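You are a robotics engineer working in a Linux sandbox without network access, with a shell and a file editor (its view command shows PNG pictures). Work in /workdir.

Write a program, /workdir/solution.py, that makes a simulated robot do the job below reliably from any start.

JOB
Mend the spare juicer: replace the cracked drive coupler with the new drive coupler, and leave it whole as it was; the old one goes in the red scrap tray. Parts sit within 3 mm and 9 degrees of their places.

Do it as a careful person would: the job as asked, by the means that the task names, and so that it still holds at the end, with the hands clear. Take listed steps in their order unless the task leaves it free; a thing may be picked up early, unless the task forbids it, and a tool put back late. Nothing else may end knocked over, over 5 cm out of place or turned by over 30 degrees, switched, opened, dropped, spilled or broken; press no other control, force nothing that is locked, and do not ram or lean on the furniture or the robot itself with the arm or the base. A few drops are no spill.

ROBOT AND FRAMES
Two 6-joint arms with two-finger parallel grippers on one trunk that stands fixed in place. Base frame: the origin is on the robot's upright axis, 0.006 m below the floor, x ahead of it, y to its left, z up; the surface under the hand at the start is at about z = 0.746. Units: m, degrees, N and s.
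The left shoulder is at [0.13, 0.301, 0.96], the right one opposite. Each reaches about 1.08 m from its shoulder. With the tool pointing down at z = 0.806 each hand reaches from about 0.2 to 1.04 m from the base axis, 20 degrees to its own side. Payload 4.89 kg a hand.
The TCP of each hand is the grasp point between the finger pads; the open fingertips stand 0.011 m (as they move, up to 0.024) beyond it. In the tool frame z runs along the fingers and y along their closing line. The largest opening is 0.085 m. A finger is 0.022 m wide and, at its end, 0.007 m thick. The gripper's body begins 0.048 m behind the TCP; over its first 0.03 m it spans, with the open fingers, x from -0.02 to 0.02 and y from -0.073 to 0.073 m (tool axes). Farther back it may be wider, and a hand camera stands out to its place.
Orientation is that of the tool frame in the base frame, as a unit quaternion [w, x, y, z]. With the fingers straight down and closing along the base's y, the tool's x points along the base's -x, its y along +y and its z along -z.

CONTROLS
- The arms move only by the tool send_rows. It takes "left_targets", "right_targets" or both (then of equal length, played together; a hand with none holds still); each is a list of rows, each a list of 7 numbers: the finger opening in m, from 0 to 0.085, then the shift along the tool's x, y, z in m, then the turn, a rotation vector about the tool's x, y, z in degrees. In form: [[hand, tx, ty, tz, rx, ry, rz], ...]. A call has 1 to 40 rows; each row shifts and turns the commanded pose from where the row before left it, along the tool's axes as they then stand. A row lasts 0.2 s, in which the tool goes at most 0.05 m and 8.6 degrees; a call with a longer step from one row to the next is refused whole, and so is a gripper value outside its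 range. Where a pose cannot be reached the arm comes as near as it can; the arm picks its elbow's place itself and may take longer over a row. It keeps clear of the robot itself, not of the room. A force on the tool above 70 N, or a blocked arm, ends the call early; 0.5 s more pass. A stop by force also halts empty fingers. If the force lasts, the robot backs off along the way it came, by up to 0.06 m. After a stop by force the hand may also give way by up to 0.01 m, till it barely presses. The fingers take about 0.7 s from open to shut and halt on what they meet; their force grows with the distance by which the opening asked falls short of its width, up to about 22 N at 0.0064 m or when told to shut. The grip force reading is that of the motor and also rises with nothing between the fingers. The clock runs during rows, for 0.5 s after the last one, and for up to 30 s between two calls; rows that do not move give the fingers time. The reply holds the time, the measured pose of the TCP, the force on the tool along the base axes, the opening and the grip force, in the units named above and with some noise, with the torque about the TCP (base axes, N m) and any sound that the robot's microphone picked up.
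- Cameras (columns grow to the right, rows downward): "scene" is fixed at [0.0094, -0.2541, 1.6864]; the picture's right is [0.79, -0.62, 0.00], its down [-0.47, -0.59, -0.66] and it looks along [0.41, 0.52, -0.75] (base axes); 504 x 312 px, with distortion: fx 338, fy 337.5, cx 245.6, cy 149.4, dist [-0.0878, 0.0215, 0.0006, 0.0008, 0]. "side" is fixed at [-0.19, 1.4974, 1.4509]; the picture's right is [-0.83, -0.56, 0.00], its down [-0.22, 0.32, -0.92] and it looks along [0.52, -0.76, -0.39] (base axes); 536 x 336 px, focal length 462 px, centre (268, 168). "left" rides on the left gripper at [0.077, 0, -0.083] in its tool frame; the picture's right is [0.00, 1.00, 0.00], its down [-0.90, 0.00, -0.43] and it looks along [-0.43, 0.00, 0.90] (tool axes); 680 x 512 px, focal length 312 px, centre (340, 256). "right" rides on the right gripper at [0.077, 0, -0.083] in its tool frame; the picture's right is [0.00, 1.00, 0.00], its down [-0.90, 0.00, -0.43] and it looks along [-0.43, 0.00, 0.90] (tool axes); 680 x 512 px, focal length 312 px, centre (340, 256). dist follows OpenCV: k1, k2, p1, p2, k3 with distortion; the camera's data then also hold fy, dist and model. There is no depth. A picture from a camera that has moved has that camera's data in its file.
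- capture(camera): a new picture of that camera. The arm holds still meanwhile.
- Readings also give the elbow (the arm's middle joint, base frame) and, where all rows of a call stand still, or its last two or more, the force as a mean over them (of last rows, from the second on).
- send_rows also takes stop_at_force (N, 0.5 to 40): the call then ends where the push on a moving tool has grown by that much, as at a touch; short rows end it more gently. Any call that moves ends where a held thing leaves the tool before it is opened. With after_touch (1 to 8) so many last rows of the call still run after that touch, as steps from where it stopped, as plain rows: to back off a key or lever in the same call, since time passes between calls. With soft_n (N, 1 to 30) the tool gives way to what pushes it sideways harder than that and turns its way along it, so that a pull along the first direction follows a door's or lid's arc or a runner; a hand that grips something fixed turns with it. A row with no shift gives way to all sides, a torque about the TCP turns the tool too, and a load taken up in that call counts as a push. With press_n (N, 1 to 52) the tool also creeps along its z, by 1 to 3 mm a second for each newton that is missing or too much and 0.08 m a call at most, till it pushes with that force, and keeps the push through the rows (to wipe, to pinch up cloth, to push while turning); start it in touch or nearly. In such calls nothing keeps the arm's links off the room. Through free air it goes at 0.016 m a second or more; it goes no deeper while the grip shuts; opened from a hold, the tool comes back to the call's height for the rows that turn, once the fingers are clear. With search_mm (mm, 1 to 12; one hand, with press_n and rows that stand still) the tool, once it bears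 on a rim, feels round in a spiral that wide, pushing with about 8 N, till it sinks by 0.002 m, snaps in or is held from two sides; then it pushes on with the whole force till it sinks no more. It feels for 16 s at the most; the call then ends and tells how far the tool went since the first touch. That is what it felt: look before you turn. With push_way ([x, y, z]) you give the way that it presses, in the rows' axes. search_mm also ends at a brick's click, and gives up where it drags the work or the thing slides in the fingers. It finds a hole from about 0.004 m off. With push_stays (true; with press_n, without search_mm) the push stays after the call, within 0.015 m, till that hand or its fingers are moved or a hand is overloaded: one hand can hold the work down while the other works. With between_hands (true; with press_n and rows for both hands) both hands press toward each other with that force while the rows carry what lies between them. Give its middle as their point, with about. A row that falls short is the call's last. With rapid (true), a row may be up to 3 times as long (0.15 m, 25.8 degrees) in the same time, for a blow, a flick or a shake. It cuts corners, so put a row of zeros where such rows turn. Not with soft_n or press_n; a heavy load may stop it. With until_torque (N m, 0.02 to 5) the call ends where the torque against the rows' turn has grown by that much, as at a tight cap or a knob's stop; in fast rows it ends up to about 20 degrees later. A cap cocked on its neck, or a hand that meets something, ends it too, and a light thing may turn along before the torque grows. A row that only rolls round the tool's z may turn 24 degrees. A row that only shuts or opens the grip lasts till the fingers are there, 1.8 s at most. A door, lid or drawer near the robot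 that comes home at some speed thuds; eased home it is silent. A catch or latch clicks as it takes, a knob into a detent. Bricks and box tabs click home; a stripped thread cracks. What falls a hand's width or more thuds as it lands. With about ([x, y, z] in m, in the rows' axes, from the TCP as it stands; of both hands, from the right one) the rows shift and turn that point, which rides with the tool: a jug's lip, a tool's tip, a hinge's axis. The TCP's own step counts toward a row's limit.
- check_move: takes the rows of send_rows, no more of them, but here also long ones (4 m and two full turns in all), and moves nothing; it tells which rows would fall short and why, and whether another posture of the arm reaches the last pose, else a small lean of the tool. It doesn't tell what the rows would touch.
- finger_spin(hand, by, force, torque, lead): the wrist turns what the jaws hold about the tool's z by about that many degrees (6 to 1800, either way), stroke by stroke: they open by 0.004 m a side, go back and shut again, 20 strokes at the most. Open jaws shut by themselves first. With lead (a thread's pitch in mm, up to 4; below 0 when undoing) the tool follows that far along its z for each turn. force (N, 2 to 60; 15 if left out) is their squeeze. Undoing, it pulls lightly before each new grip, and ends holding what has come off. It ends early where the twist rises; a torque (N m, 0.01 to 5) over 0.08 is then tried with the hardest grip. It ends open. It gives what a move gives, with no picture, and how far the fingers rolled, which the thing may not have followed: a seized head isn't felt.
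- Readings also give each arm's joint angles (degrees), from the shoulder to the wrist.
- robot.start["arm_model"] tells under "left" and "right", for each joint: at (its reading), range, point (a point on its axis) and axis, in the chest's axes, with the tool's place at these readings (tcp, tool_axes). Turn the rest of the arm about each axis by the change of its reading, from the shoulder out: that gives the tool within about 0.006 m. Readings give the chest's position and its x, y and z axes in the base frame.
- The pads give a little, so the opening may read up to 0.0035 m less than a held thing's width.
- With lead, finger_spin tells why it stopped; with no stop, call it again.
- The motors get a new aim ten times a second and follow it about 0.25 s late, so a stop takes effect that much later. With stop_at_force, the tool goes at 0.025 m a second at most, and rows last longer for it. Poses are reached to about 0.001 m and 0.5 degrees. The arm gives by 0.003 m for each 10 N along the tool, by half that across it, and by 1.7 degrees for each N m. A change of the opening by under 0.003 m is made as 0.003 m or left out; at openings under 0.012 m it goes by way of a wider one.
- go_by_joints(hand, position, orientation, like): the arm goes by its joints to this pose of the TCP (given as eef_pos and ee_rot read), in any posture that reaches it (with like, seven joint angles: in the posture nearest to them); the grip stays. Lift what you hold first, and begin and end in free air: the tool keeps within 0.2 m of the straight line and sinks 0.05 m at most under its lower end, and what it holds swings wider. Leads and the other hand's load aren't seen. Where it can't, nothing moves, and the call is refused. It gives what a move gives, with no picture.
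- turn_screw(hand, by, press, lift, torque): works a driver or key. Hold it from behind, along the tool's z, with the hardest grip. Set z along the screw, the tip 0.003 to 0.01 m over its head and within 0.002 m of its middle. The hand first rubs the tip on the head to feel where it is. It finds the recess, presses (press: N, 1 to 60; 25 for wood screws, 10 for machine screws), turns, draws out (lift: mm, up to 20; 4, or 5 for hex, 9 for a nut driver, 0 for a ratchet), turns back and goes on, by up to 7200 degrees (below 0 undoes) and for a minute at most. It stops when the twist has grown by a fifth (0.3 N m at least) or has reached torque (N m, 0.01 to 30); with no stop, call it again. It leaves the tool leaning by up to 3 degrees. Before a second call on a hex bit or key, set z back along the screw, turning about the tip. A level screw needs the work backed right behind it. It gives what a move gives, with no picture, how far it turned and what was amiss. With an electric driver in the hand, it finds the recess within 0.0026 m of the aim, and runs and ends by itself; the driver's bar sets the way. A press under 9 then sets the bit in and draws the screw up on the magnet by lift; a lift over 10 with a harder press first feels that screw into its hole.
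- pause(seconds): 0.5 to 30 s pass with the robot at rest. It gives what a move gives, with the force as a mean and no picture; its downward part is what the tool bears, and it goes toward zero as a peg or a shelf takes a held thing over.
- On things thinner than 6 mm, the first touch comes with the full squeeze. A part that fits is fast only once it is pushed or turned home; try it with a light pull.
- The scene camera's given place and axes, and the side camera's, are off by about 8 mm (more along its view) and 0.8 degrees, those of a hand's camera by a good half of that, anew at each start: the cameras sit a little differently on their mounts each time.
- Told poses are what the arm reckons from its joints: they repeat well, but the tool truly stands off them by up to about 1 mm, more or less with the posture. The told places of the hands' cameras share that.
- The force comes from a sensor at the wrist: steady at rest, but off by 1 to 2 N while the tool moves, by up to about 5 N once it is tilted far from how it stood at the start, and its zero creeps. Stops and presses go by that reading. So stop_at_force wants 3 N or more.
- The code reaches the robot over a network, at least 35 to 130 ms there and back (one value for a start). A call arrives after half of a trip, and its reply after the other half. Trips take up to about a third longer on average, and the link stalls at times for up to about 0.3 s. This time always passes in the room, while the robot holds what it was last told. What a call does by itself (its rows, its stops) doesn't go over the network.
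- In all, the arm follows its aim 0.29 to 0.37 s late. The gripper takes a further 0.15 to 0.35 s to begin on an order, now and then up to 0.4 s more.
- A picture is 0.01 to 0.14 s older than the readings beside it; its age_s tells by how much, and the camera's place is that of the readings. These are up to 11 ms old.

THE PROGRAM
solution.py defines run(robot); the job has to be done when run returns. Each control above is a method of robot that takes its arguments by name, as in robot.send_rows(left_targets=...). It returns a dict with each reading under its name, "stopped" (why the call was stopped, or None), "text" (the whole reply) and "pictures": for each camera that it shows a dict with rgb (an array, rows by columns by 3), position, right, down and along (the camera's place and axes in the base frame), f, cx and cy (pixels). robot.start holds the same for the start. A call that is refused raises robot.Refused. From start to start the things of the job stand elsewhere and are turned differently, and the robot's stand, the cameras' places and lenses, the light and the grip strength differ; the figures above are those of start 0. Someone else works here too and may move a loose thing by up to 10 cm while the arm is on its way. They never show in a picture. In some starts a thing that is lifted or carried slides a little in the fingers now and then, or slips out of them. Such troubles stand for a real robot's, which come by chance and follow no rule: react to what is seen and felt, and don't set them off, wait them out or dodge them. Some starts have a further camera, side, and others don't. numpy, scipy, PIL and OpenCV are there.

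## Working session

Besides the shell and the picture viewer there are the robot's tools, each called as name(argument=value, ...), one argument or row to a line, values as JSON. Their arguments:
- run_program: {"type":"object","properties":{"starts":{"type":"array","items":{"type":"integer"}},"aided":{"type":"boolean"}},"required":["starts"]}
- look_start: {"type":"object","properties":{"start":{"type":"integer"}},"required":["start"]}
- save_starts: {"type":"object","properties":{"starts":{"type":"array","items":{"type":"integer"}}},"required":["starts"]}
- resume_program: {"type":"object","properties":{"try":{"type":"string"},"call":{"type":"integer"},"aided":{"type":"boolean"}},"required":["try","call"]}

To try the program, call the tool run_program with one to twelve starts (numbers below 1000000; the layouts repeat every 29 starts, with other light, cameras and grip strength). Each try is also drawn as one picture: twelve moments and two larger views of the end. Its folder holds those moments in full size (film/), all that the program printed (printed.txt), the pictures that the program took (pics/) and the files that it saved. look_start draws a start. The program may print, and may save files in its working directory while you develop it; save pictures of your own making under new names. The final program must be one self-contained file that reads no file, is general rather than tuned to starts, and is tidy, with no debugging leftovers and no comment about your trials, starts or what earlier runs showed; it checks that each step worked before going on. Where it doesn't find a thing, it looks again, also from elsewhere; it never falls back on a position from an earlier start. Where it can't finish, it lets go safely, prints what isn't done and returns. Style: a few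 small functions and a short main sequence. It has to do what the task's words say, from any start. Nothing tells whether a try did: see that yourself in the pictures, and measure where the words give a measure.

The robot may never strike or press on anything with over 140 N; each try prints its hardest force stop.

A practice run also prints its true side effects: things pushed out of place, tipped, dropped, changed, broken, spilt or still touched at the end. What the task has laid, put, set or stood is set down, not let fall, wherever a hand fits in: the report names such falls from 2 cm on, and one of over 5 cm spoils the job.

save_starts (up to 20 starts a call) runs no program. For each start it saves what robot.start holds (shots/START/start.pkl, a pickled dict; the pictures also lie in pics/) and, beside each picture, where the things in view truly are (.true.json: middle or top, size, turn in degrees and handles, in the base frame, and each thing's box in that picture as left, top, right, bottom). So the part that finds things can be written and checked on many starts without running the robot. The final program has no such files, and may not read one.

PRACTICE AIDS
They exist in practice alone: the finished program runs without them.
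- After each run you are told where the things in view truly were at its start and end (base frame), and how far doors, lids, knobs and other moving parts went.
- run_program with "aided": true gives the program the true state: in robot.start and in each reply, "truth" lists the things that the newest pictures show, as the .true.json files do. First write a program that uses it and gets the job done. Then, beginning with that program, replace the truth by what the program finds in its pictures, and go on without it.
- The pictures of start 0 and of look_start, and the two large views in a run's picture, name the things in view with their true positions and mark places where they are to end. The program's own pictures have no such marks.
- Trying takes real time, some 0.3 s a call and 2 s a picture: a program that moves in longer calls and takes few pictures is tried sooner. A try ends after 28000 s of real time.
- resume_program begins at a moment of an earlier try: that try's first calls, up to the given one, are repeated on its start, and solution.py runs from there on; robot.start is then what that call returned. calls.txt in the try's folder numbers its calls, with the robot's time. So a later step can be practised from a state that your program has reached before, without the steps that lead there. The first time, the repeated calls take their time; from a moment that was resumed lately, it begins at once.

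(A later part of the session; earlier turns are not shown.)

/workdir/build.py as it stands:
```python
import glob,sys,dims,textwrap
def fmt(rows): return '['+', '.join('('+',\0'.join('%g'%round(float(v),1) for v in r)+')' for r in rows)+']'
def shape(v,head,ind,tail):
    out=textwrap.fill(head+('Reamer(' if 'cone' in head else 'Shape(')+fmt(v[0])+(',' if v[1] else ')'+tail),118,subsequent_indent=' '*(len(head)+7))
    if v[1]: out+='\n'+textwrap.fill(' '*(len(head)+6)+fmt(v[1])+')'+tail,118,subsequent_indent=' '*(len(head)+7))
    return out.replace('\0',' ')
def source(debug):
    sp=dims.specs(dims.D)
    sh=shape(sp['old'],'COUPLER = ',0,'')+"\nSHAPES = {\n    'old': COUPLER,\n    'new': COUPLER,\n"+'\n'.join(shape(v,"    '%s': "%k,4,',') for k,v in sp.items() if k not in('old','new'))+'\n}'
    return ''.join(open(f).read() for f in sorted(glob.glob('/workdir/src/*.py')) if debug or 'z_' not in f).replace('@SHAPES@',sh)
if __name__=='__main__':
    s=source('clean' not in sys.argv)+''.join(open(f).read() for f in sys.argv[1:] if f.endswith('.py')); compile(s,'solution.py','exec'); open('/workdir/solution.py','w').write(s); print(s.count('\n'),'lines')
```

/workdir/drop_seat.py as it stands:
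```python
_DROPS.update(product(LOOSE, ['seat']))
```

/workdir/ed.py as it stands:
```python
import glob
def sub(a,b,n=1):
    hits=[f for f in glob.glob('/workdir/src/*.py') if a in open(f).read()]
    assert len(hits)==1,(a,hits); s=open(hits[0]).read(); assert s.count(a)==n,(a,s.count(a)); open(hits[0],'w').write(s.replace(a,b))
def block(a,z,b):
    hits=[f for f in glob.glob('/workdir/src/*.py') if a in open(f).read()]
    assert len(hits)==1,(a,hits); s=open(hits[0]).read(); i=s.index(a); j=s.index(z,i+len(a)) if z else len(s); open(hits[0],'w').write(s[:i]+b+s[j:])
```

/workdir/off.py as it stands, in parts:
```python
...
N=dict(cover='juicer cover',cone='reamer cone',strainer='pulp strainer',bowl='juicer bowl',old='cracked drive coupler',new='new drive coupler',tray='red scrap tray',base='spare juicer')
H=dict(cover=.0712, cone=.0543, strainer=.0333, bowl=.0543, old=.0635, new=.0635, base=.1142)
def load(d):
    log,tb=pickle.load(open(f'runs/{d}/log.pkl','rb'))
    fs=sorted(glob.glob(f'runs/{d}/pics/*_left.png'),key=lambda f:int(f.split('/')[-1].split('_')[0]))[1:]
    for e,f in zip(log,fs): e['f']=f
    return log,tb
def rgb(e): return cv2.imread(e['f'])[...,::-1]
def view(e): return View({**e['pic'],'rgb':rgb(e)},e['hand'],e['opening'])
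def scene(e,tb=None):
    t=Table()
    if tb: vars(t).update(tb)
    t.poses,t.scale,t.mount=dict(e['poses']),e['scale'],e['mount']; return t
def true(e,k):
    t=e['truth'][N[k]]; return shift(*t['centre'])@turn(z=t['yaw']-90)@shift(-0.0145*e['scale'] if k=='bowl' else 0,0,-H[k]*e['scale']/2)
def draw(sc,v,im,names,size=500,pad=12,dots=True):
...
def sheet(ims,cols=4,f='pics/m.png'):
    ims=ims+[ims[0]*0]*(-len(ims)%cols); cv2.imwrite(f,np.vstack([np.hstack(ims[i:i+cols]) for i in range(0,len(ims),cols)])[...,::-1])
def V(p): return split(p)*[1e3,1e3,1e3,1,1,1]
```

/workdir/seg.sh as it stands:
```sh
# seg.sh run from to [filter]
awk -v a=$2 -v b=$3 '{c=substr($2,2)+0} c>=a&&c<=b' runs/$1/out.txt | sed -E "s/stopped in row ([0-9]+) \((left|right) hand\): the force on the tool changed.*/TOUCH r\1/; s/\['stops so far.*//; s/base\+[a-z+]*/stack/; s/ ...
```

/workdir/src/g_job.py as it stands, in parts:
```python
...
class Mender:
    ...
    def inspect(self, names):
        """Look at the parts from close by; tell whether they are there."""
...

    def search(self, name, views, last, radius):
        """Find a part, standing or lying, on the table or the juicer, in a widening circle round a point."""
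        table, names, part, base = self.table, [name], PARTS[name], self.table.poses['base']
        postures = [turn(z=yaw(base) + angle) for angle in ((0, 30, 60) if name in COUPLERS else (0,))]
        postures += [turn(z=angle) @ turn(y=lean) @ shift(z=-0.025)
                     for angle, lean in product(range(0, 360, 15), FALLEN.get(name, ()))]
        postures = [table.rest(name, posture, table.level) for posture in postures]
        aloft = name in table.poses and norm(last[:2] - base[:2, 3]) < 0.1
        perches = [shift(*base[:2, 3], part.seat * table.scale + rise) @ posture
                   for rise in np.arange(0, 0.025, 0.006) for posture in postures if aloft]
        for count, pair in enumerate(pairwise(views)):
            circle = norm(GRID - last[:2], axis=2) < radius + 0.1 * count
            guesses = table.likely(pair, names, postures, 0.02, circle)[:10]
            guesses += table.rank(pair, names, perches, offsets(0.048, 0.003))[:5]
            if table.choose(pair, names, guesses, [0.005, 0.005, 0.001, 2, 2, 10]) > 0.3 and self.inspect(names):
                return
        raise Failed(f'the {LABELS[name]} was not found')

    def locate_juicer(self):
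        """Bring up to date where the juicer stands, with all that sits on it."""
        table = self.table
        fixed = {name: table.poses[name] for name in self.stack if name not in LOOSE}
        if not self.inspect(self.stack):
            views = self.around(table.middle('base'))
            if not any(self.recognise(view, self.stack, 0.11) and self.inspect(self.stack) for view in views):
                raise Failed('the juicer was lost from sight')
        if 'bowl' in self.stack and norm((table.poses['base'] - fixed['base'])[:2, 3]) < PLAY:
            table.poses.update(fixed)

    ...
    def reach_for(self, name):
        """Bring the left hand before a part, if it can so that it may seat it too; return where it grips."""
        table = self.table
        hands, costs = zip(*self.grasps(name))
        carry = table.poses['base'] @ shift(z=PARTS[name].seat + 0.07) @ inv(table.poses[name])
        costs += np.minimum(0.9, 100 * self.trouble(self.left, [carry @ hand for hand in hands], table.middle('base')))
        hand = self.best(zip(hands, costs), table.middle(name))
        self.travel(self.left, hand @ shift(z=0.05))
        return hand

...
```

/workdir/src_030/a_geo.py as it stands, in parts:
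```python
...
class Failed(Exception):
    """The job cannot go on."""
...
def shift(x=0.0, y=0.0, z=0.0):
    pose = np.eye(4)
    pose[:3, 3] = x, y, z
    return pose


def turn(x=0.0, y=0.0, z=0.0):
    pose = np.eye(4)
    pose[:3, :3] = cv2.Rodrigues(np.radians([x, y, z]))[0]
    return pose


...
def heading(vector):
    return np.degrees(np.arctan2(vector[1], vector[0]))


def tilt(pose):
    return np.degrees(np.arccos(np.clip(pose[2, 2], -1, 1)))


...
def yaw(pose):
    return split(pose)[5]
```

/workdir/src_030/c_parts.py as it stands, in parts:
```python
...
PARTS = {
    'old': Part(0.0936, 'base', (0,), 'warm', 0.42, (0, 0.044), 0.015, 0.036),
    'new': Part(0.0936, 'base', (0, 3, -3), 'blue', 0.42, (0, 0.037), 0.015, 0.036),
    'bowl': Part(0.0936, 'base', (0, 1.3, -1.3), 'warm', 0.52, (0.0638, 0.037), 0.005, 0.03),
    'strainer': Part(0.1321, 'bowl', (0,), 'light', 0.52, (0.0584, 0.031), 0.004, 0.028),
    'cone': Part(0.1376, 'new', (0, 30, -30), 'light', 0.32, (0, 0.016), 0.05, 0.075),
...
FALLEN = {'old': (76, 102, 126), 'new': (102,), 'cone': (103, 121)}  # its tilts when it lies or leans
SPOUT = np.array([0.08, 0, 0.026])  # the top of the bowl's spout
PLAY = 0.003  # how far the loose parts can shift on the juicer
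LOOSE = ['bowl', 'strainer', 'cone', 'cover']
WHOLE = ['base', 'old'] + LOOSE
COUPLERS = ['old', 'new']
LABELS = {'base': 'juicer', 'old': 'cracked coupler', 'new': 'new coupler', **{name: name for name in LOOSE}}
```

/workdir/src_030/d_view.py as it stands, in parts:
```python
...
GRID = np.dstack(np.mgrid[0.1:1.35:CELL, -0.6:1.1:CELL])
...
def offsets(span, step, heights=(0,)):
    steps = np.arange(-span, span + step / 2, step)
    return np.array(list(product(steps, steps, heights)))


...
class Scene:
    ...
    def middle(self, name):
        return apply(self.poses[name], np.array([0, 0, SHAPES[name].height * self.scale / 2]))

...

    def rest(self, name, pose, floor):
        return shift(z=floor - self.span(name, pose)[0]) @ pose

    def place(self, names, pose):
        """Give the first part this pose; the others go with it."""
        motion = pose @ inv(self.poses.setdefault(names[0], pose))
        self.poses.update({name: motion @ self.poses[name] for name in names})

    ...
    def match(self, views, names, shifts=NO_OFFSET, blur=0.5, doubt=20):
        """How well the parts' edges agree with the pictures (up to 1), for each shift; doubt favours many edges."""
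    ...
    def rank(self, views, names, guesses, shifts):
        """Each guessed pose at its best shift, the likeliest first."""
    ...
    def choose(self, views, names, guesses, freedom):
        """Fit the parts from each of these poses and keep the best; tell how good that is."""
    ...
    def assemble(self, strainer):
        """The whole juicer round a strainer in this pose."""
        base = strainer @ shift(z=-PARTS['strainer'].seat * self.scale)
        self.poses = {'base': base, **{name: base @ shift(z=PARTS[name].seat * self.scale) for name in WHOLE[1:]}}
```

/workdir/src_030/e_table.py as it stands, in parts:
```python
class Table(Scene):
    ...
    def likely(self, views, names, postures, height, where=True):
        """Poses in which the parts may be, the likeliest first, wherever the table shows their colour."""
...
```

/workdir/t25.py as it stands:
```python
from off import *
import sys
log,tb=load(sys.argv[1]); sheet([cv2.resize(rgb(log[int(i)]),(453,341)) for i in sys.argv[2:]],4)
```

```bash
cd /workdir && cat > e20.py <<'E'
from ed import *
block("    def search(self, name, views, last, radius):", "    def locate_juicer(self):", '''    def search(self, name, views, last, radius):
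        """Find a part, standing or lying, on the table or the juicer, in a widening circle round a point."""
        table, names, seat = self.table, [name], self.table.seat(name)
        postures = [turn(z=yaw(seat) + angle) for angle in ((0, 30, 60) if name in COUPLERS else (0,))]
        postures += [turn(z=angle) @ turn(y=lean) @ shift(z=-0.025)
                     for angle, lean in product(range(0, 360, 15), FALLEN.get(name, ()))]
        postures = [table.rest(name, posture, table.level) for posture in postures]
        aloft = name in table.poses and norm(last[:2] - seat[:2, 3]) < 0.1
        perches = [shift(*seat[:3, 3]) @ shift(z=rise - table.level) @ posture
                   for rise in np.arange(0, 0.025, 0.006) for posture in postures if aloft]

        def among(guesses, enough):
            return table.choose(pair, names, guesses, [0.005, 0.005, 0.001, 2, 2, 10]) > enough and self.inspect(names)

        for count, pair in enumerate(pairwise(views)):
            if aloft and name in LOOSE and among([seat], 0.75 * PARTS[name].sure):
                return
            circle = norm(GRID - last[:2], axis=2) < radius + 0.1 * count
            guesses = table.likely(pair, names, postures, 0.02, circle)[:10]
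            if among(guesses + table.rank(pair, names, perches, offsets(0.048, 0.003))[:5], 0.3):
                return
        raise Failed(f'the {LABELS[name]} was not found')

''')
sub('''    def rest(self, name, pose, floor):''','''    def seat(self, name):
        return self.poses['base'] @ shift(z=PARTS[name].seat * self.scale)

    def rest(self, name, pose, floor):''')
sub('''        base = strainer @ shift(z=-PARTS['strainer'].seat * self.scale)
        self.poses = {'base': base, **{name: base @ shift(z=PARTS[name].seat * self.scale) for name in WHOLE[1:]}}
''','''        self.poses = {'base': strainer @ shift(z=-PARTS['strainer'].seat * self.scale)}
        self.poses.update({name: self.seat(name) for name in WHOLE[1:]})
''')
sub("carry = table.poses['base'] @ shift(z=PARTS[name].seat + 0.07) @ inv(table.poses[name])","carry = shift(z=0.065) @ table.seat(name) @ inv(table.poses[name])")
E
python3 e20.py; python3 build.py drop_seat.py
for r in 2004 2013 2006 2015 2014; do echo $r; grep -E "> search|fit p" runs/031_start$r/out.txt | grep -A1 "> search" | grep fit | sed -E 's/ +/ /g' | cut -d' ' -f2-7 | tr '\n' ';'; echo; done
```

```text
1170 lines
2004
37 c16 fit p6 new 0.68;c156 fit p41 bowl 0.77 [850.;c202 fit p52 strainer 0.81 [851.2;c239 fit p61 cone 0.35 [;c252 fit p64 cone 0.26 [866.7;
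2013
40 c17 fit p6 new 0.73;c148 fit p40 bowl 0.24 [;c195 fit p52 strainer 0.78 [;c216 fit p59 cone 0.67 [;c239 fit p64 cone 0.39 [;c252 fit p67 cone 0.32 [579.1;c266 fit p70 cone 0.37 [;c279 fit p73 cone 0.32 [582.5;
2006
42 c19 fit p6 new 0.66;c154 fit p41 bowl 0.76 [;c191 fit p50 strainer 0.78 [;c228 fit p59 cone 0.43 [;c265 fit p68 cover 0.56 [;
2015
40 c16 fit p6 new 0.76;c147 fit p40 bowl 0.81 [642.7;c184 fit p49 strainer 0.83 [639.8;c221 fit p58 cone 0.46 [642.4;c258 fit p67 cover 0.63 [641.8;
2014
41 c16 fit p6 new 0.51;c149 fit p40 bowl 0.27 [502.5;
```

```bash
cd /workdir && cat > t41.py <<'E'
from off import *
for run,name,js in [('2004','cone',(61,64)),('2013','cone',(64,67,70,73)),('2013','bowl',(40,41,42)),('2014','bowl',(40,41,42,43,44)),('2012','bowl',(41,42,43)),('2006','cone',(59,)),('2006','cover',(68,))]:
    log,tb=load('031_start'+run)
    for j in js:
        e=log[j]; T=scene(e,tb); vs=[view(log[j-1]),view(e)]
        s=T.choose(vs,[name],[T.seat(name)],[0.005,0.005,0.001,2,2,10])
        print(run,name,j,'%.2f need %.2f'%(s,.75*PARTS[name].sure),'rise %.0f tilt %d'%(1e3*(true(e,name)[2,3]-T.level-PARTS[name].seat*T.scale),e['truth'][N[name]]['tilt']))
E
python3 t41.py
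```

```text
2004 cone 61 0.40 need 0.24 rise 0 tilt 1
2004 cone 64 0.22 need 0.24 rise 0 tilt 1
2013 cone 64 0.38 need 0.24 rise 0 tilt 1
2013 cone 67 0.30 need 0.24 rise 0 tilt 1
2013 cone 70 0.34 need 0.24 rise 0 tilt 1
2013 cone 73 0.34 need 0.24 rise 0 tilt 3
2013 bowl 40 0.17 need 0.39 rise -97 tilt 0
2013 bowl 41 0.23 need 0.39 rise -97 tilt 0
2013 bowl 42 0.14 need 0.39 rise -97 tilt 0
2014 bowl 40 0.23 need 0.39 rise 38 tilt 37
2014 bowl 41 0.16 need 0.39 rise 38 tilt 37
2014 bowl 42 0.19 need 0.39 rise 38 tilt 37
2014 bowl 43 0.33 need 0.39 rise 38 tilt 37
2014 bowl 44 0.56 need 0.39 rise -1 tilt 0
2012 bowl 41 0.13 need 0.39 rise 29 tilt 54
2012 bowl 42 0.15 need 0.39 rise 29 tilt 54
2012 bowl 43 0.12 need 0.39 rise 29 tilt 54
2006 cone 59 0.43 need 0.24 rise -0 tilt 0
2006 cover 68 0.35 need 0.29 rise -1 tilt 0
```

```bash
cd /workdir && echo "_DROPS.update(product(['cone', 'new'], ['seat']))" > drop_cone.py && python3 build.py drop_cone.py
```

```text
1170 lines
```

run_program(
  starts=[2004,2013,2006,2012,2014,2016],
  aided=true,
)

```text
start 2004: the program ran to its end; ended at 553 s after 240 calls; force stops 0; side effects: none; picture: runs/032_start2004/film.png
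truly, at the start (base frame, m): spare juicer middle [0.85, 0.193, 0.8], turned -4.0 degrees; new drive coupler middle [0.798, 0.35, 0.773], turned -123.0 degrees; juicer bowl middle [0.849, 0.178, 0.867], turned -4.0 degrees; pulp strainer middle [0.85, 0.193, 0.897], turned -4.0 degrees; reamer cone middle [0.85, 0.193, 0.913], turned -4.0 degrees; juicer cover middle [0.85, 0.193, 0.936], turned -4.0 degrees; scrap tray top [0.73, -0.191, 0.744], turned -84.0 degrees; red scrap tray middle [0.73, -0.191, 0.754], turned -84.0 degrees
truly, at the end (base frame, m): spare juicer middle [0.85, 0.193, 0.8], turned -4.0 degrees; new drive coupler middle [0.85, 0.193, 0.872], turned -91.0 degrees; juicer bowl middle [0.849, 0.178, 0.867], turned -5.0 degrees; pulp strainer middle [0.85, 0.193, 0.897], turned 0.0 degrees; reamer cone middle [0.85, 0.192, 0.914], turned -4.0 degrees; juicer cover middle [0.85, 0.193, 0.936], turned -3.0 degrees; cracked drive coupler middle [0.729, -0.19, 0.777], turned -3.0 degrees; scrap tray top [0.73, -0.191, 0.744], turned -84.0 degrees
cone: it slipped in the fingers; trying again
The juicer is mended.

start 2013: the program ran to its end; ended at 598 s after 243 calls; force stops 0; side effects: none; picture: runs/032_start2013/film.png
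truly, at the start (base frame, m): spare juicer middle [0.61, 0.227, 0.804], turned -49.0 degrees; new drive coupler middle [0.512, 0.436, 0.778], turned -27.0 degrees; juicer bowl middle [0.599, 0.217, 0.87], turned -49.0 degrees; pulp strainer middle [0.61, 0.227, 0.899], turned -49.0 degrees; reamer cone middle [0.61, 0.227, 0.915], turned -49.0 degrees; juicer cover middle [0.61, 0.227, 0.937], turned -49.0 degrees; scrap tray top [0.545, -0.229, 0.75], turned -87.0 degrees; red scrap tray middle [0.545, -0.229, 0.76], turned -87.0 degrees
truly, at the end (base frame, m): spare juicer middle [0.579, 0.299, 0.804], turned -50.0 degrees; new drive coupler middle [0.58, 0.299, 0.875], turned -49.0 degrees; juicer bowl middle [0.569, 0.29, 0.87], turned -50.0 degrees; pulp strainer middle [0.58, 0.299, 0.899], turned -52.0 degrees; reamer cone middle [0.58, 0.299, 0.915], turned -51.0 degrees; juicer cover middle [0.58, 0.299, 0.937], turned -51.0 degrees; cracked drive coupler middle [0.547, -0.229, 0.782], turned -49.0 degrees; scrap tray top [0.545, -0.229, 0.75], turned -87.0 degrees
cone: it slipped out of the fingers; trying again
The juicer is mended.

start 2006: the program ran to its end; ended at 589 s after 256 calls; force stops 0; side effects: none; picture: runs/032_start2006/film.png
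truly, at the start (base frame, m): spare juicer middle [0.717, 0.182, 0.796], turned -83.0 degrees; new drive coupler middle [0.494, 0.221, 0.769], turned 87.0 degrees; juicer bowl middle [0.701, 0.18, 0.866], turned -83.0 degrees; pulp strainer middle [0.717, 0.182, 0.897], turned -83.0 degrees; reamer cone middle [0.717, 0.182, 0.914], turned -83.0 degrees; juicer cover middle [0.717, 0.182, 0.938], turned -83.0 degrees; scrap tray top [0.454, -0.182, 0.738], turned -97.0 degrees; red scrap tray middle [0.454, -0.182, 0.749], turned -97.0 degrees; spare juicer leaflet middle [0.968, 0.402, 0.875], turned -98.0 degrees
truly, at the end (base frame, m): spare juicer middle [0.721, 0.184, 0.796], turned -83.0 degrees; new drive coupler middle [0.722, 0.183, 0.871], turned 96.0 degrees; juicer bowl middle [0.706, 0.182, 0.866], turned -84.0 degrees; pulp strainer middle [0.723, 0.183, 0.897], turned -83.0 degrees; reamer cone middle [0.722, 0.184, 0.914], turned -84.0 degrees; juicer cover middle [0.723, 0.184, 0.938], turned -84.0 degrees; cracked drive coupler middle [0.455, -0.186, 0.773], turned -84.0 degrees; scrap tray top [0.454, -0.182, 0.738], turned -97.0 degrees; spare juicer leaflet middle [0.968, 0.402, 0.875], turned -98.0 degrees
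new coupler: it did not go in; trying again
cone: it slipped in the fingers; trying again
The juicer is mended.

start 2012: the program ran to its end; ended at 560 s after 242 calls; force stops 0; side effects: none; picture: runs/032_start2012/film.png
truly, at the start (base frame, m): spare juicer middle [0.813, 0.132, 0.796], turned -105.0 degrees; new drive coupler middle [0.922, 0.249, 0.769], turned -50.0 degrees; juicer bowl middle [0.798, 0.136, 0.864], turned -105.0 degrees; pulp strainer middle [0.813, 0.132, 0.894], turned -105.0 degrees; reamer cone middle [0.813, 0.132, 0.911], turned -105.0 degrees; juicer cover middle [0.813, 0.132, 0.935], turned -105.0 degrees; scrap tray top [0.604, -0.125, 0.738], turned -120.0 degrees; red scrap tray middle [0.604, -0.125, 0.749], turned -120.0 degrees
truly, at the end (base frame, m): spare juicer middle [0.813, 0.132, 0.796], turned -105.0 degrees; new drive coupler middle [0.813, 0.132, 0.869], turned -13.0 degrees; juicer bowl middle [0.798, 0.135, 0.864], turned -104.0 degrees; pulp strainer middle [0.813, 0.131, 0.894], turned -105.0 degrees; reamer cone middle [0.813, 0.132, 0.911], turned -106.0 degrees; juicer cover middle [0.813, 0.131, 0.935], turned -105.0 degrees; cracked drive coupler middle [0.603, -0.125, 0.772], turned -105.0 degrees; scrap tray top [0.605, -0.125, 0.738], turned -120.0 degrees
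strainer: stopped in row 6 (left hand): the held thing left the tool; the commanded pose is now the measured one; trying again
cone: it slipped in the fingers; trying again
The juicer is mended.

start 2014: the program ran to its end; ended at 696 s after 240 calls; force stops 0; side effects: none; picture: runs/032_start2014/film.png
truly, at the start (base frame, m): spare juicer middle [0.503, 0.285, 0.803], turned -114.0 degrees; new drive coupler middle [0.564, 0.524, 0.775], turned -4.0 degrees; juicer bowl middle [0.489, 0.291, 0.872], turned -114.0 degrees; pulp strainer middle [0.503, 0.285, 0.903], turned -114.0 degrees; reamer cone middle [0.503, 0.285, 0.92], turned -114.0 degrees; juicer cover middle [0.503, 0.285, 0.943], turned -114.0 degrees; scrap tray top [0.378, -0.097, 0.744], turned -95.0 degrees; red scrap tray middle [0.378, -0.097, 0.755], turned -95.0 degrees; spare juicer leaflet middle [0.764, 0.608, 0.865], turned -102.0 degrees
truly, at the end (base frame, m): spare juicer middle [0.503, 0.285, 0.803], turned -114.0 degrees; new drive coupler middle [0.503, 0.285, 0.877], turned -26.0 degrees; juicer bowl middle [0.49, 0.292, 0.872], turned -114.0 degrees; pulp strainer middle [0.504, 0.286, 0.903], turned -118.0 degrees; reamer cone middle [0.467, 0.292, 0.924], turned -104.0 degrees; juicer cover middle [0.64, 0.121, 0.779], turned -109.0 degrees; cracked drive coupler middle [0.378, -0.101, 0.779], turned -113.0 degrees; scrap tray top [0.378, -0.097, 0.744], turned -95.0 degrees
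cone: it slipped in the fingers; trying again
cone: the fingers met something; trying again
Stopped: the cone was not found. cone not fitted; cover not fitted

start 2016: the program ran to its end; ended at 555 s after 229 calls; force stops 0; side effects: none; picture: runs/032_start2016/film.png
truly, at the start (base frame, m): spare juicer middle [0.538, 0.188, 0.794], turned -10.0 degrees; new drive coupler middle [0.383, 0.254, 0.768], turned 78.0 degrees; juicer bowl middle [0.536, 0.173, 0.86], turned -10.0 degrees; pulp strainer middle [0.538, 0.188, 0.889], turned -10.0 degrees; reamer cone middle [0.538, 0.188, 0.906], turned -10.0 degrees; juicer cover middle [0.538, 0.188, 0.928], turned -10.0 degrees; scrap tray top [0.486, -0.202, 0.739], turned -82.0 degrees; spare juicer leaflet middle [0.831, 0.43, 0.875], turned -89.0 degrees; red scrap tray middle [0.486, -0.202, 0.749], turned -82.0 degrees
truly, at the end (base frame, m): spare juicer middle [0.539, 0.188, 0.794], turned -9.0 degrees; new drive coupler middle [0.539, 0.188, 0.865], turned 83.0 degrees; juicer bowl middle [0.537, 0.173, 0.86], turned -10.0 degrees; pulp strainer middle [0.54, 0.188, 0.889], turned -10.0 degrees; reamer cone middle [0.539, 0.188, 0.906], turned -10.0 degrees; juicer cover middle [0.539, 0.189, 0.928], turned -10.0 degrees; cracked drive coupler middle [0.485, -0.203, 0.772], turned -11.0 degrees; scrap tray top [0.486, -0.202, 0.739], turned -82.0 degrees
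cone: it slipped in the fingers; trying again
The juicer is mended.
```

```bash
cd /workdir && python3 rep.py 032; ./seg.sh 032_start2014 165 245 'fit|rec|>|felt|hold|DROP' | head -70
```

```text
2004 |new DROP new seat 45.4 27.4 2.1 |bow 13.7 13.3 6.3 |str 5.9 |con DROP cone seat <rec con c198> <sea con c202> |con 6.3 |cov 6.6 # 
2006 |new DROP new seat 46.9 42.9 <rec Non c139> <sea new c144> |new 23.4 -2.5 |bow -0.8 4.9 |str 5.5 |con DROP cone seat <rec con c214> <sea con c218> |con 6.9 |cov 6.1 # 
2012 <rec str c52> <sea str c56> |new DROP new seat 45. 25.8 0.2 |bow 13.1 5.9 |str 5.9 |con DROP cone seat <rec con c200> <sea con c204> |con 6.2 |cov 6. # 
2013 |new DROP new seat 45.7 25.3 1.5 |bow 12.9 6.1 |str 5.5 |con DROP cone seat 53.2 <rec con c201> <sea con c205> |con 6. |cov 5.9 # 
2014 |new DROP new seat 44.5..(4)..-1.2 |bow 12.5 13.3 5.4 |str 5.2 |con DROP cone seat <rec con c191> <sea con c195> <rec Non c205> <sea con c208> T20 T13 # 
2016 |new DROP new seat 45.7 27.5 2.3 |bow 5.7 |str 5.8 |con DROP cone seat <rec con c179> <sea con c183> |con 5.7 |cov 5.9 # 
c166 felt left [-0.6 0.5 0.5]
c169 fit p45 strainer 0.80 [789.4 240.8 781.7 0.1 0.2 156. ] ERR strainer [-0.5 -0.2 0.8] yaw 5.0 tilt 0.2/0
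c169 hold [-0.1 -63.9 -47.5 -0.1 -0.3 -0. ]
c169 > seat strainer
c171 fit p46 strainer 0.79 [504.1 284.7 925.1 0.3 -0.1 156.5] ERR strainer [0.1 -0.4 0.2] yaw 4.5 tilt 0.3/0
c171 hold [0.2 -64.3 -48. -0.3 -0.4 -0. ]
c173 felt left [0.3 -0.1 5.2]
c175 > confirm ('strainer',)
c177 fit p47 strainer 0.77 [503.2 284.2 885.7 -0. 0. 156.8] ERR strainer [0.2 0.2 0.9] yaw 4.8 tilt 0.0/0
c177 rec True ERR strainer [0.2 0.2 0.9] yaw 4.8 tilt 0.0/0
c177 > locate ('cone',)
c179 fit p48 cone 0.62 [399.7 90.5 742.3 -0. 0. 155.6] ERR cone [-0.3 0.5 1.9] yaw -0.4 tilt 0.0/0
c179 rec True ERR cone [-0.3 0.5 1.9] yaw -0.4 tilt 0.0/0
c179 > pick ('cone',)
c179 > grip ('cone',)
c181 felt left [0. 0. 0.2]
c184 fit p49 cone 0.53 [399.4 90.2 781.6 0.4 1.6 155.4] ERR cone [0.3 0.1 1.1] yaw -0.6 tilt 1.6/0
c184 hold [0. 0.2 -27.5 0.5 -1.7 -0.3]
c184 > seat cone
c186 fit p50 cone 0.50 [504.5 284.7 936. 0.1 -0.4 157. ] ERR cone [1.2 -0.3 0.6] yaw -0.0 tilt 0.4/1
c186 hold [-0.5 -0.1 -27.7 0.2 -1.1 0.1]
c187 DROP cone seat
c191 > recover cone
c195 > locate ('cone',)
c195 > search ('cone',)
c199 fit p52 cone 0.00 [500.4 286.1 744.1 1.2 5. 160.3] ERR cone [37.9 -6.5 -150.4] yaw -5.7 tilt 5.1/67
c199 fit p52 cone 0.43 [556.7 337.1 926.1 73.6 -78.9 -133.3] ERR cone [71.1 25.9 -7. ] yaw -29.3 tilt 107.9/67
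c201 fit p53 cone 0.35 [555. 339.5 926.1 73.6 -78.9 -138.7] ERR cone [69.4 28.3 -7. ] yaw -34.7 tilt 107.9/67
c201 rec True ERR cone [70.5 28.9 -8.5] yaw -36.5 tilt 108.7/67
c201 > pick ('cone',)
c201 > grip ('cone',)
c204 felt left [-0. -0.4 -0. ]
c205 felt left [-8.8 -9.3 12.8]
c205 > recover None
c208 > locate ('cone',)
c208 > search ('cone',)
c212 fit p55 cone 0.14 [555.1 339.7 925.2 73.6 -80.9 -142.1] ERR cone [67.5 28.9 -8.7] yaw -38.1 tilt 109.4/67
c212 fit p55 cone 0.28 [468.9 341.1 941.4 90.8 51.4 -62. ] ERR cone [16. 24.2 10. ] yaw 42.0 tilt 104.4/67
c214 fit p56 cone 0.04 [498.2 284.7 892.2 -0.1 -1.2 147.7] ERR cone [30.6 -7.2 -2.2] yaw -18.3 tilt 1.2/67
c214 fit p56 cone 0.33 [599. 311.1 771.9 0.3 -100.2 -177.8] ERR cone [102.9 19. -157.3] yaw 16.2 tilt 100.2/67
c216 fit p57 cone 0.00 [599. 311.1 771.9 0.3 -100.2 -177.8] ERR cone [102.9 19. -157.3] yaw 16.2 tilt 100.2/67
c216 rec False ERR cone [102.9 19. -157.3] yaw 16.2 tilt 100.2/67
c218 fit p58 cone 0.06 [497.2 285.2 892. -0.4 -1.1 144.5] ERR cone [29.7 -6.6 -2.4] yaw -21.5 tilt 1.2/67
c218 fit p58 cone 0.42 [843.2 441.4 770.1 95.1 -4.6 -91.1] ERR cone [374.8 119.9 -156.6] yaw 12.9 tilt 95.2/67
c220 felt left [0.6 -0.1 0.2]
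c221 fit p59 cone 0.04 [850.1 440.9 770.1 95.1 -4.6 -90.4] ERR cone [381.6 119.5 -156.5] yaw 13.6 tilt 95.2/67
c221 rec False ERR cone [374.8 119.9 -156.6] yaw 12.9 tilt 95.2/67
c224 fit p60 cone 0.10 [498.1 286.3 892.3 -1.2 0.6 158.2] ERR cone [31.4 -5.1 -2.2] yaw -7.8 tilt 1.4/67
c224 fit p60 cone 0.41 [942.4 488.6 773.8 -22.5 -100.8 165.9] ERR cone [447.3 202.8 -157. ] yaw -0.1 tilt 103.3/67
c228 felt left [-0.3 0.1 0. ]
c229 fit p61 cone 0.03 [922.6 480.1 773.8 -22.5 -100.8 165.8] ERR cone [427.5 194.4 -157. ] yaw -0.2 tilt 103.3/67
c229 rec False ERR cone [447.3 202.8 -157. ] yaw -0.1 tilt 103.3/67
c231 fit p62 cone 0.12 [503.1 280.1 892. -3.8 -0.9 152.5] ERR cone [35.6 -9.9 -2.5] yaw -13.5 tilt 3.9/67
c231 fit p62 cone 0.41 [511.8 235.4 948. -29.7 119.6 11.5] ERR cone [68.8 -50.6 7.8] yaw 25.5 tilt 123.2/67
c234 fit p63 cone 0.21 [515.7 251.1 948.5 -29.7 119.6 9.6] ERR cone [72.7 -34.9 8.3] yaw 23.6 tilt 123.2/67
c234 rec False ERR cone [68.8 -50.6 7.8] yaw 25.5 tilt 123.2/67
c236 fit p64 cone 0.21 [512.1 235.8 948.2 -29.4 120. 11.3] ERR cone [69. -50.4 7.8] yaw 25.3 tilt 123.5/67
c236 fit p64 cone 0.17 [885.9 707.6 779.7 -34.2 116.4 20. ] ERR cone [443.1 422.7 -159.7] yaw 34.0 tilt 121.4/67
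c236 > recover None
```

```bash
cd /workdir && python3 t25.py 032_start2014 50 51 52 53 54 55 56 57
```

```text
(no output)
```

View /workdir/pics/m.png

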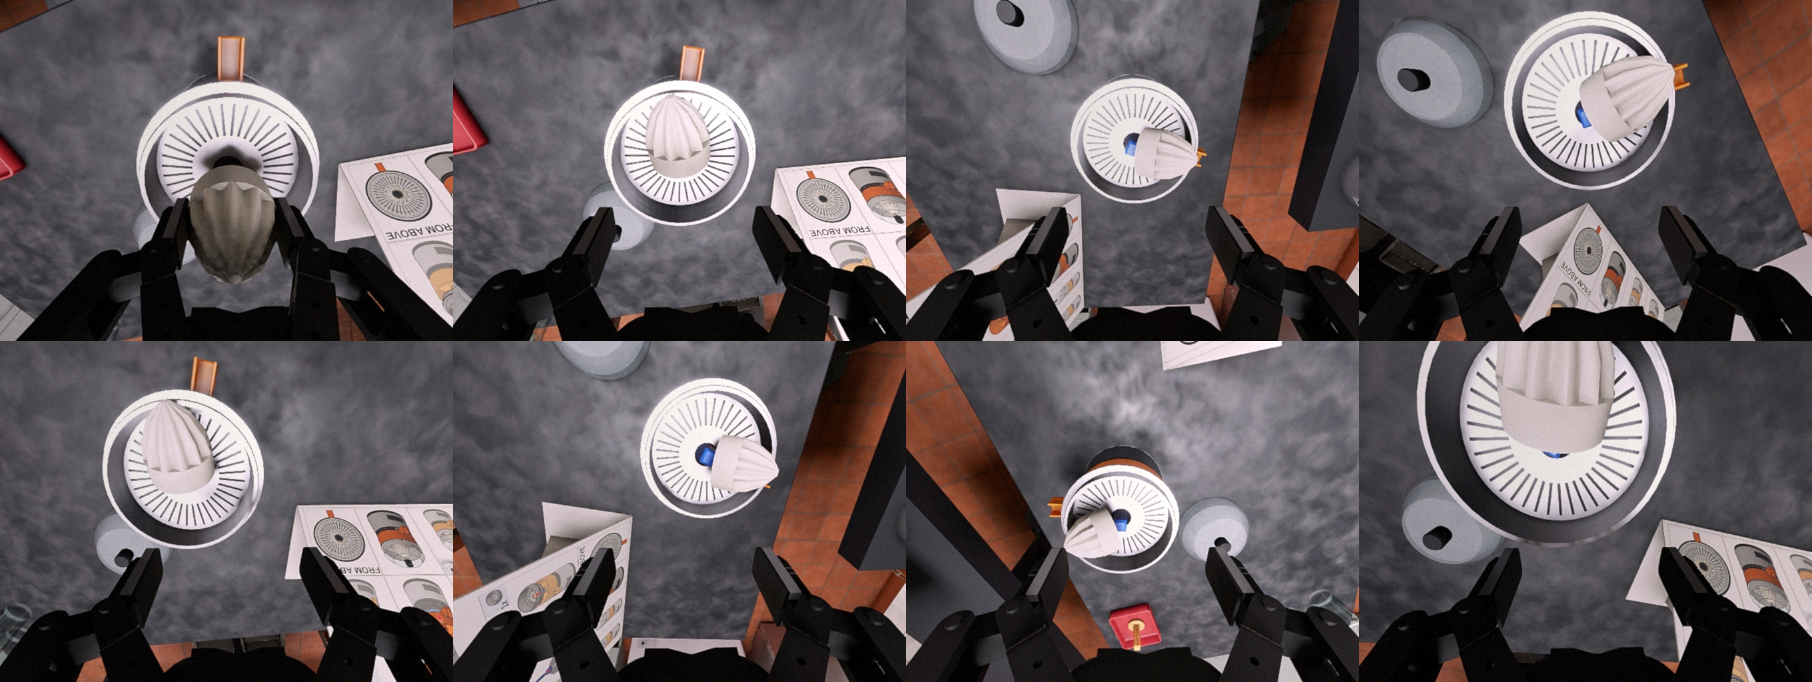

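```bash
cd /workdir && cat > t42.py <<'E'
from off import *
for run,name,js in [('032_start2014','cone',(52,55,56)),('031_start2014','bowl',(40,41)),('031_start2012','bowl',(41,42))]:
    log,tb=load(run)
    for j in js:
        e=log[j]; T=scene(e,tb); vs=[view(log[j-1]),view(e)]; seat=T.seat(name); t0=time.time()
        P=[T.rest(name,seat@turn(z=a)@turn(y=l)@shift(z=-0.025),seat[2,3]+r) for a,l,r in product(range(0,360,15),range(20,130,15),np.arange(-0.012,0.025,0.006))]
        o=offsets(0.042,0.003); o=o[norm(o,axis=1)<0.042]
        G=T.rank(vs,[name],P,o)[:6]; out=[]
        for g in G:
            s=T.choose(vs,[name],[g],[0.005,0.005,0.003,6,6,10]); out.append('%.2f t%d e%d'%(s,tilt(T.poses[name]),1e3*norm(T.middle(name)-e['truth'][N[name]]['centre'])))
        print(run,name,j,'true tilt',e['truth'][N[name]]['tilt'],out,'%.0fs'%(time.time()-t0),flush=True)
E
python3 t42.py
```

```text
032_start2014 cone 52 true tilt 67 ['0.27 t25 e70', '0.26 t25 e70', '0.31 t37 e66', '0.29 t23 e70', '0.24 t127 e83', '0.28 t24 e69'] 43s
032_start2014 cone 55 true tilt 67 ['0.31 t32 e69', '0.24 t20 e73', '0.24 t12 e76', '0.33 t29 e69', '0.34 t31 e67', '0.27 t21 e67'] 43s
032_start2014 cone 56 true tilt 67 ['0.33 t129 e29', '0.32 t32 e17', '0.32 t129 e29', '0.32 t112 e66', '0.30 t34 e16', '0.30 t25 e76'] 42s
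031_start2014 bowl 40 true tilt 37 ['0.71 t37 e16', '0.71 t37 e16', '0.71 t37 e16', '0.71 t37 e16', '0.42 t35 e16', '0.45 t37 e17'] 137s
031_start2014 bowl 41 true tilt 37 ['0.70 t36 e16', '0.70 t36 e16', '0.70 t36 e16', '0.70 t36 e16', '0.36 t31 e16', '0.70 t36 e16'] 145s
031_start2012 bowl 41 true tilt 54 ['0.43 t125 e22', '0.32 t125 e21', '0.64 t54 e16', '0.29 t53 e19', '0.43 t125 e22', '0.20 t37 e11'] 143s
Still running in the background as job /tmp/bash_jobs.1000/d16614853c7f (pid 10286).
```

```bash
cd /workdir && kill -- -$(cat /tmp/bash_jobs.1000/d16614853c7f/pid); cat > t42.py <<'E'
from off import *
ims=[]
for run,name,js in [('032_start2014','cone',(52,55,56)),('031_start2014','bowl',(40,)),('031_start2012','bowl',(41,))]:
    log,tb=load(run)
    for j in js:
        e=log[j]; T=scene(e,tb); vs=[view(log[j-1]),view(e)]; seat=T.seat(name); t0=time.time()
        P=[seat@turn(z=a)@shift(0.01,0,r)@turn(y=l) for a,l,r in product(range(0,360,15),(20,35,50,65),np.arange(0.01,0.05,0.006))]
        G=T.rank(vs,[name],P,offsets(0.009,0.003))[:6]; out=[]
        for g in G[::-1]:
            s=T.choose(vs,[name],[g],[0.005,0.005,0.003,6,6,10]); out.append('%.2f t%d e%d'%(s,tilt(T.poses[name]),1e3*norm(T.middle(name)-e['truth'][N[name]]['centre'])))
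        print(run,name,j,'true tilt',e['truth'][N[name]]['tilt'],out[::-1],V(inv(seat)@T.poses[name]),'%.0fs'%(time.time()-t0),flush=True)
E
python3 t42.py
```

```text
032_start2014 cone 52 true tilt 67 ['0.24 t68 e66', '0.19 t33 e69', '0.20 t43 e65', '0.21 t63 e71', '0.17 t66 e73', '0.19 t50 e78'] [   3.64   -2.4    43.44   15.8   -67.12 -162.02] 13s
032_start2014 cone 55 true tilt 67 ['0.18 t67 e77', '0.22 t18 e33', '0.20 t37 e67', '0.17 t68 e79', '0.18 t66 e79', '0.17 t19 e18'] [  -7.11  -11.76   42.61   17.74  -65.05 -163.99] 12s
032_start2014 cone 56 true tilt 67 ['0.21 t46 e80', '0.22 t15 e35', '0.23 t17 e31', '0.20 t23 e19', '0.23 t16 e33', '0.25 t65 e72'] [ -16.3   -15.32   31.78   12.97  -44.6  -165.17] 12s
031_start2014 bowl 40 true tilt 37 ['0.40 t35 e15', '0.42 t26 e16', '0.48 t38 e13', '0.71 t37 e16', '0.71 t37 e16', '0.37 t22 e16'] [ -0.34  -2.69  41.17 -35.58   4.66  -1.02] 62s
031_start2012 bowl 41 true tilt 54 ['0.64 t54 e16', '0.66 t54 e16', '0.30 t50 e10', '0.63 t54 e16', '0.28 t50 e10', '0.25 t51 e16'] [ -0.18   3.41  51.29  51.72  15.98 -67.12] 68s
```

```bash
cd /workdir && cat > t43.py <<'E'
from off import *
log,tb=load('032_start2014'); name='cone'; ims=[]
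for j in (52,55,57):
    e=log[j]; T=scene(e,tb); vs=[view(log[j-1]),view(e)]; seat=T.seat(name); c=np.array(e['truth'][N[name]]['centre'])
    a=heading(c-seat[:3,3]); g=shift(*c)@turn(z=a)@turn(y=67)@shift(z=-H[name]*T.scale/2)
    G=T.rank(vs,[name],[g@turn(x=b)@turn(z=r) for b in(-10,0,10) for r in range(0,30,3)],offsets(0.004,0.002,(-.004,-.002,0,.002,.004,.006)))
    T.poses[name]=G[0]; b=T.match(vs,[name],blur=2)[0]
    s=T.choose(vs,[name],G[:3],[0.005,0.005,0.003,6,6,10])
    print(j,'%.2f %.2f'%(b,s),V(inv(seat)@T.poses[name]),1e3*(T.middle(name)-c))
    ims.append(draw(T,vs[1],rgb(e),[name],450,40))
sheet(ims,3)
E
python3 t43.py
```

```text
52 0.17 0.27 [ 12.16   1.49  23.07 -17.4   64.8   29.88] [-0.75 -0.02  2.13]
55 0.16 0.25 [ 10.93   0.04  23.23 -17.91  64.43  29.88] [-1.04  0.59  2.38]
57 0.13 0.23 [  6.13   1.25  28.91 -20.26  70.1   11.87] [ 1.79 -2.55  5.11]
```

View /workdir/pics/m.png

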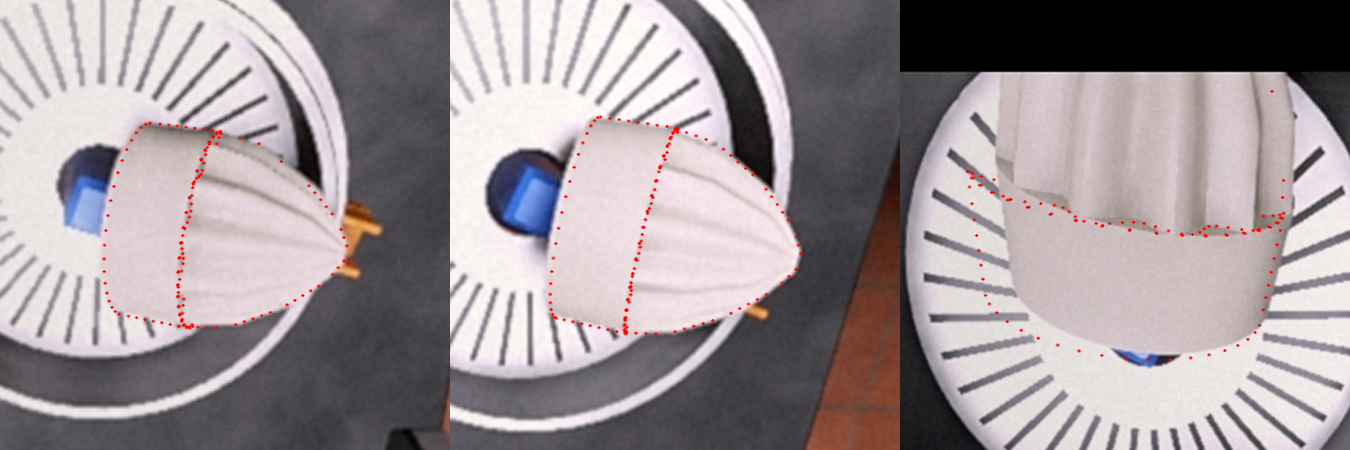

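```bash
cd /workdir && for d in runs/0{16,23,29,30,31,32}_*; do [ -f $d/out.txt ] || continue; awk -v d=$(basename $d) '/> (pick|park|scrap|seat)/{ph=$4" "$5} /DROP/{drop=1} /> recover (cone|cover|bowl|strainer|new|old)/{ if(!drop) print d, ph, "|", prev; drop=0} / l [0-9]+ \[/{prev=$0}' $d/out.txt; done | sed -E 's/ +/ /g' | cut -c1-200
```

```text
016_start12 park strainer | 158 c55 l 23 [ 629.9 495.3 829.1 0.4 -0.1 -139. ] F [ 0.2 -0.2 0.1] o 0.0 32.4 stopped in row 9 (left hand): the held thing left the tool; the commanded pose i 
023_start1020 pick ('old',) | 254 c84 l 3 [717.1 182.3 934.9 0. -0.2 -82.9] F [-0.1 0.4 0.1] o 16.4 23.0 stopped in row 3 (right hand): the held thing left the tool; the commanded pose 
023_start1046 pick ('old',) | 245 c84 l 4 [593.2 160.5 983.5 0.2 -0.1 -90.3] F [ 0.4 -0.5 -0.3] o 15.8 25.7 stopped in row 4 (right hand): the held thing left the tool; the commanded pose 
023_start1061 pick ('old',) | 366 c119 l 4 [824.9 77.7 972.5 -0.1 -0.1 27.3] F [ 0.3 -0.6 -0.6] o 14.8 23.9 stopped in row 4 (right hand): the held thing left the tool; the commanded pose 
029_start20 park cover | 100 c29 l 24 [ 700.2 29.9 862.2 -0.7 0.8 -151.6] F [1.4 0.9 0.4] o 0.0 26.5 stopped in row 7 (left hand): the held thing left the tool; the commanded pose i 
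029_start20 scrap old | 317 c115 l 22 [ 788. -179.8 940.6 -6.4 -7.9 99.1] F [ 0.6 -0.4 -0.7] o 16.4 32.7 
029_start20 scrap old | 327 c123 l 10 [ 788.4 -180.5 940.3 -6.7 -7.9 131.9] F [ 0.5 -0.4 0.3] o 16.4 33.1 
029_start20 scrap old | 337 c131 l 10 [ 788.5 -180.8 939.4 -6.8 -8. 148.7] F [ 0.3 1.2 -0.3] o 16.4 32.9 
029_start20 scrap old | 346 c139 l 10 [ 788.4 -180.5 938.5 -6.8 -8.1 131.8] F [ 0.2 0.6 -1.1] o 16.4 32.9 
029_start20 scrap old | 356 c147 l 10 [ 788.3 -180.4 941.5 -6.8 -8. 132.1] F [ 0.9 0.2 -0.9] o 16.4 33.1 
029_start20 scrap old | 359 c149 l 8 [ 787.3 -179.3 950.5 -6.9 -8.1 132.2] F [ 1.2 0.3 -1.2] o 16.4 32.3 
030_start2005 park cover | 101 c29 l 24 [ 819.4 390.6 865.8 0.3 -0.4 -167.4] F [-0.2 -0.1 0.2] o 0.0 58.0 stopped in row 7 (left hand): the held thing left the tool; the commanded pose i 
030_start2007 seat cone | 441 c163 l 13 [605.4 78.3 934.9 -0.1 -0.3 168.1] F [-0.1 0.7 -0.1] o 33.9 1.2 stopped in row 4 (left hand): the held thing left the tool; the commanded pose i 
030_start2017 park strainer | 156 c55 l 18 [ 437.1 -304. 848.8 0.1 -0.1 124.2] F [ 0.2 0.4 -0.7] o 0.0 76.0 stopped in row 17 (left hand): the held thing left the tool; the commanded pose 
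032_start2012 pick ('strainer',) | 146 c52 l 8 [828.6 192.8 959.6 0.3 0.3 165.3] F [ 0.7 -0.7 -0.1] o 0.0 28.0 stopped in row 6 (left hand): the held thing left the tool; the commanded pose i 
```

```bash
cd /workdir && cat > e21.py <<'E'
from ed import *
block("    def search(self, name, views, last, radius):", "    def locate_juicer(self):", '''    def search(self, name, views, last, radius):
        """Find a part, standing or lying, on the juicer or on the table, in a widening circle round a point."""
        table, names, seat = self.table, [name], self.table.seat(name)
        postures, perches = table.postures(name, FALLEN.get(name, ()), [table.level]), []
        if name in table.poses and norm(last[:2] - seat[:2, 3]) < 0.1:
            leans, floors = ASKEW if name in LOOSE else FALLEN[name], seat[2, 3] + np.arange(0, 0.025, 0.006)
            perches = [shift(*seat[:2, 3]) @ posture for posture in table.postures(name, leans, floors)]

        def among(guesses, enough):
            return table.choose(pair, names, guesses, [0.005, 0.005, 0.001, 2, 2, 10]) > enough and self.inspect(names)

        for count, pair in enumerate(pairwise(views)):
            if perches and name in LOOSE and among([seat], 0.75 * PARTS[name].sure):
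                return
            circle = norm(GRID - last[:2], axis=2) < radius + 0.1 * count
            guesses = table.likely(pair, names, postures, 0.02, circle)[:10]
            if among(guesses + table.rank(pair, names, perches, offsets(0.039, 0.003))[:5], 0.3):
                return
        raise Failed(f'the {LABELS[name]} was not found')

''')
sub('''    def place(self, names, pose):''','''    def postures(self, name, leans, floors):
        """A part on the base's axis, upright or leaning so much in any direction, on each of these floors."""
        poses = [turn(z=yaw(self.poses['base']) + angle) for angle in ((0, 30, 60) if name in COUPLERS else (0,))]
        poses += [turn(z=angle) @ turn(y=lean) @ shift(z=-0.025) for angle, lean in product(range(0, 360, 15), leans)]
        return [self.rest(name, pose, floor) for pose, floor in product(poses, floors)]

    def place(self, names, pose):''')
sub("A part on the base's axis,","A part at the origin,")
sub('''SPOUT = np''','''ASKEW = (15, 35, 55)  # the tilts of a loose part that is caught on the juicer
SPOUT = np''')
E
python3 e21.py; cat > t44.py <<'E'
from off import *
for run,name,js in [('031_start2014','bowl',(40,41)),('031_start2012','bowl',(41,42))]:
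    log,tb=load(run)
    for j in js:
        e=log[j]; T=scene(e,tb); vs=[view(log[j-1]),view(e)]; seat=T.seat(name); t0=time.time()
        P=[shift(*seat[:2, 3]) @ p for p in T.postures(name, ASKEW, seat[2, 3] + np.arange(0, 0.025, 0.006))]
        G=T.rank(vs,[name],P,offsets(0.039,0.003))[:5]
        s=T.choose(vs,[name],G,[0.005,0.005,0.001,2,2,10])
        print(run,name,j,'true tilt',e['truth'][N[name]]['tilt'],'%.2f t%d e%d'%(s,tilt(T.poses[name]),1e3*norm(T.middle(name)-e['truth'][N[name]]['centre'])),V(inv(seat)@T.poses[name]),'%.0fs'%(time.time()-t0),flush=True)
E
python3 t44.py
```

```text
031_start2014 bowl 40 true tilt 37 0.71 t37 e16 [ -1.38  -7.1   46.67 -36.74   4.68   2.38] 42s
031_start2014 bowl 41 true tilt 37 0.70 t36 e16 [ -1.24  -7.01  46.51 -36.61   4.8    2.33] 41s
031_start2012 bowl 41 true tilt 54 0.19 t14 e12 [  10.58  -15.18   35.07   14.35   -3.33 -104.47] 42s
031_start2012 bowl 42 true tilt 54 0.33 t55 e65 [ -12.76   17.87   75.19  -38.84   39.7  -124.99] 25s
```

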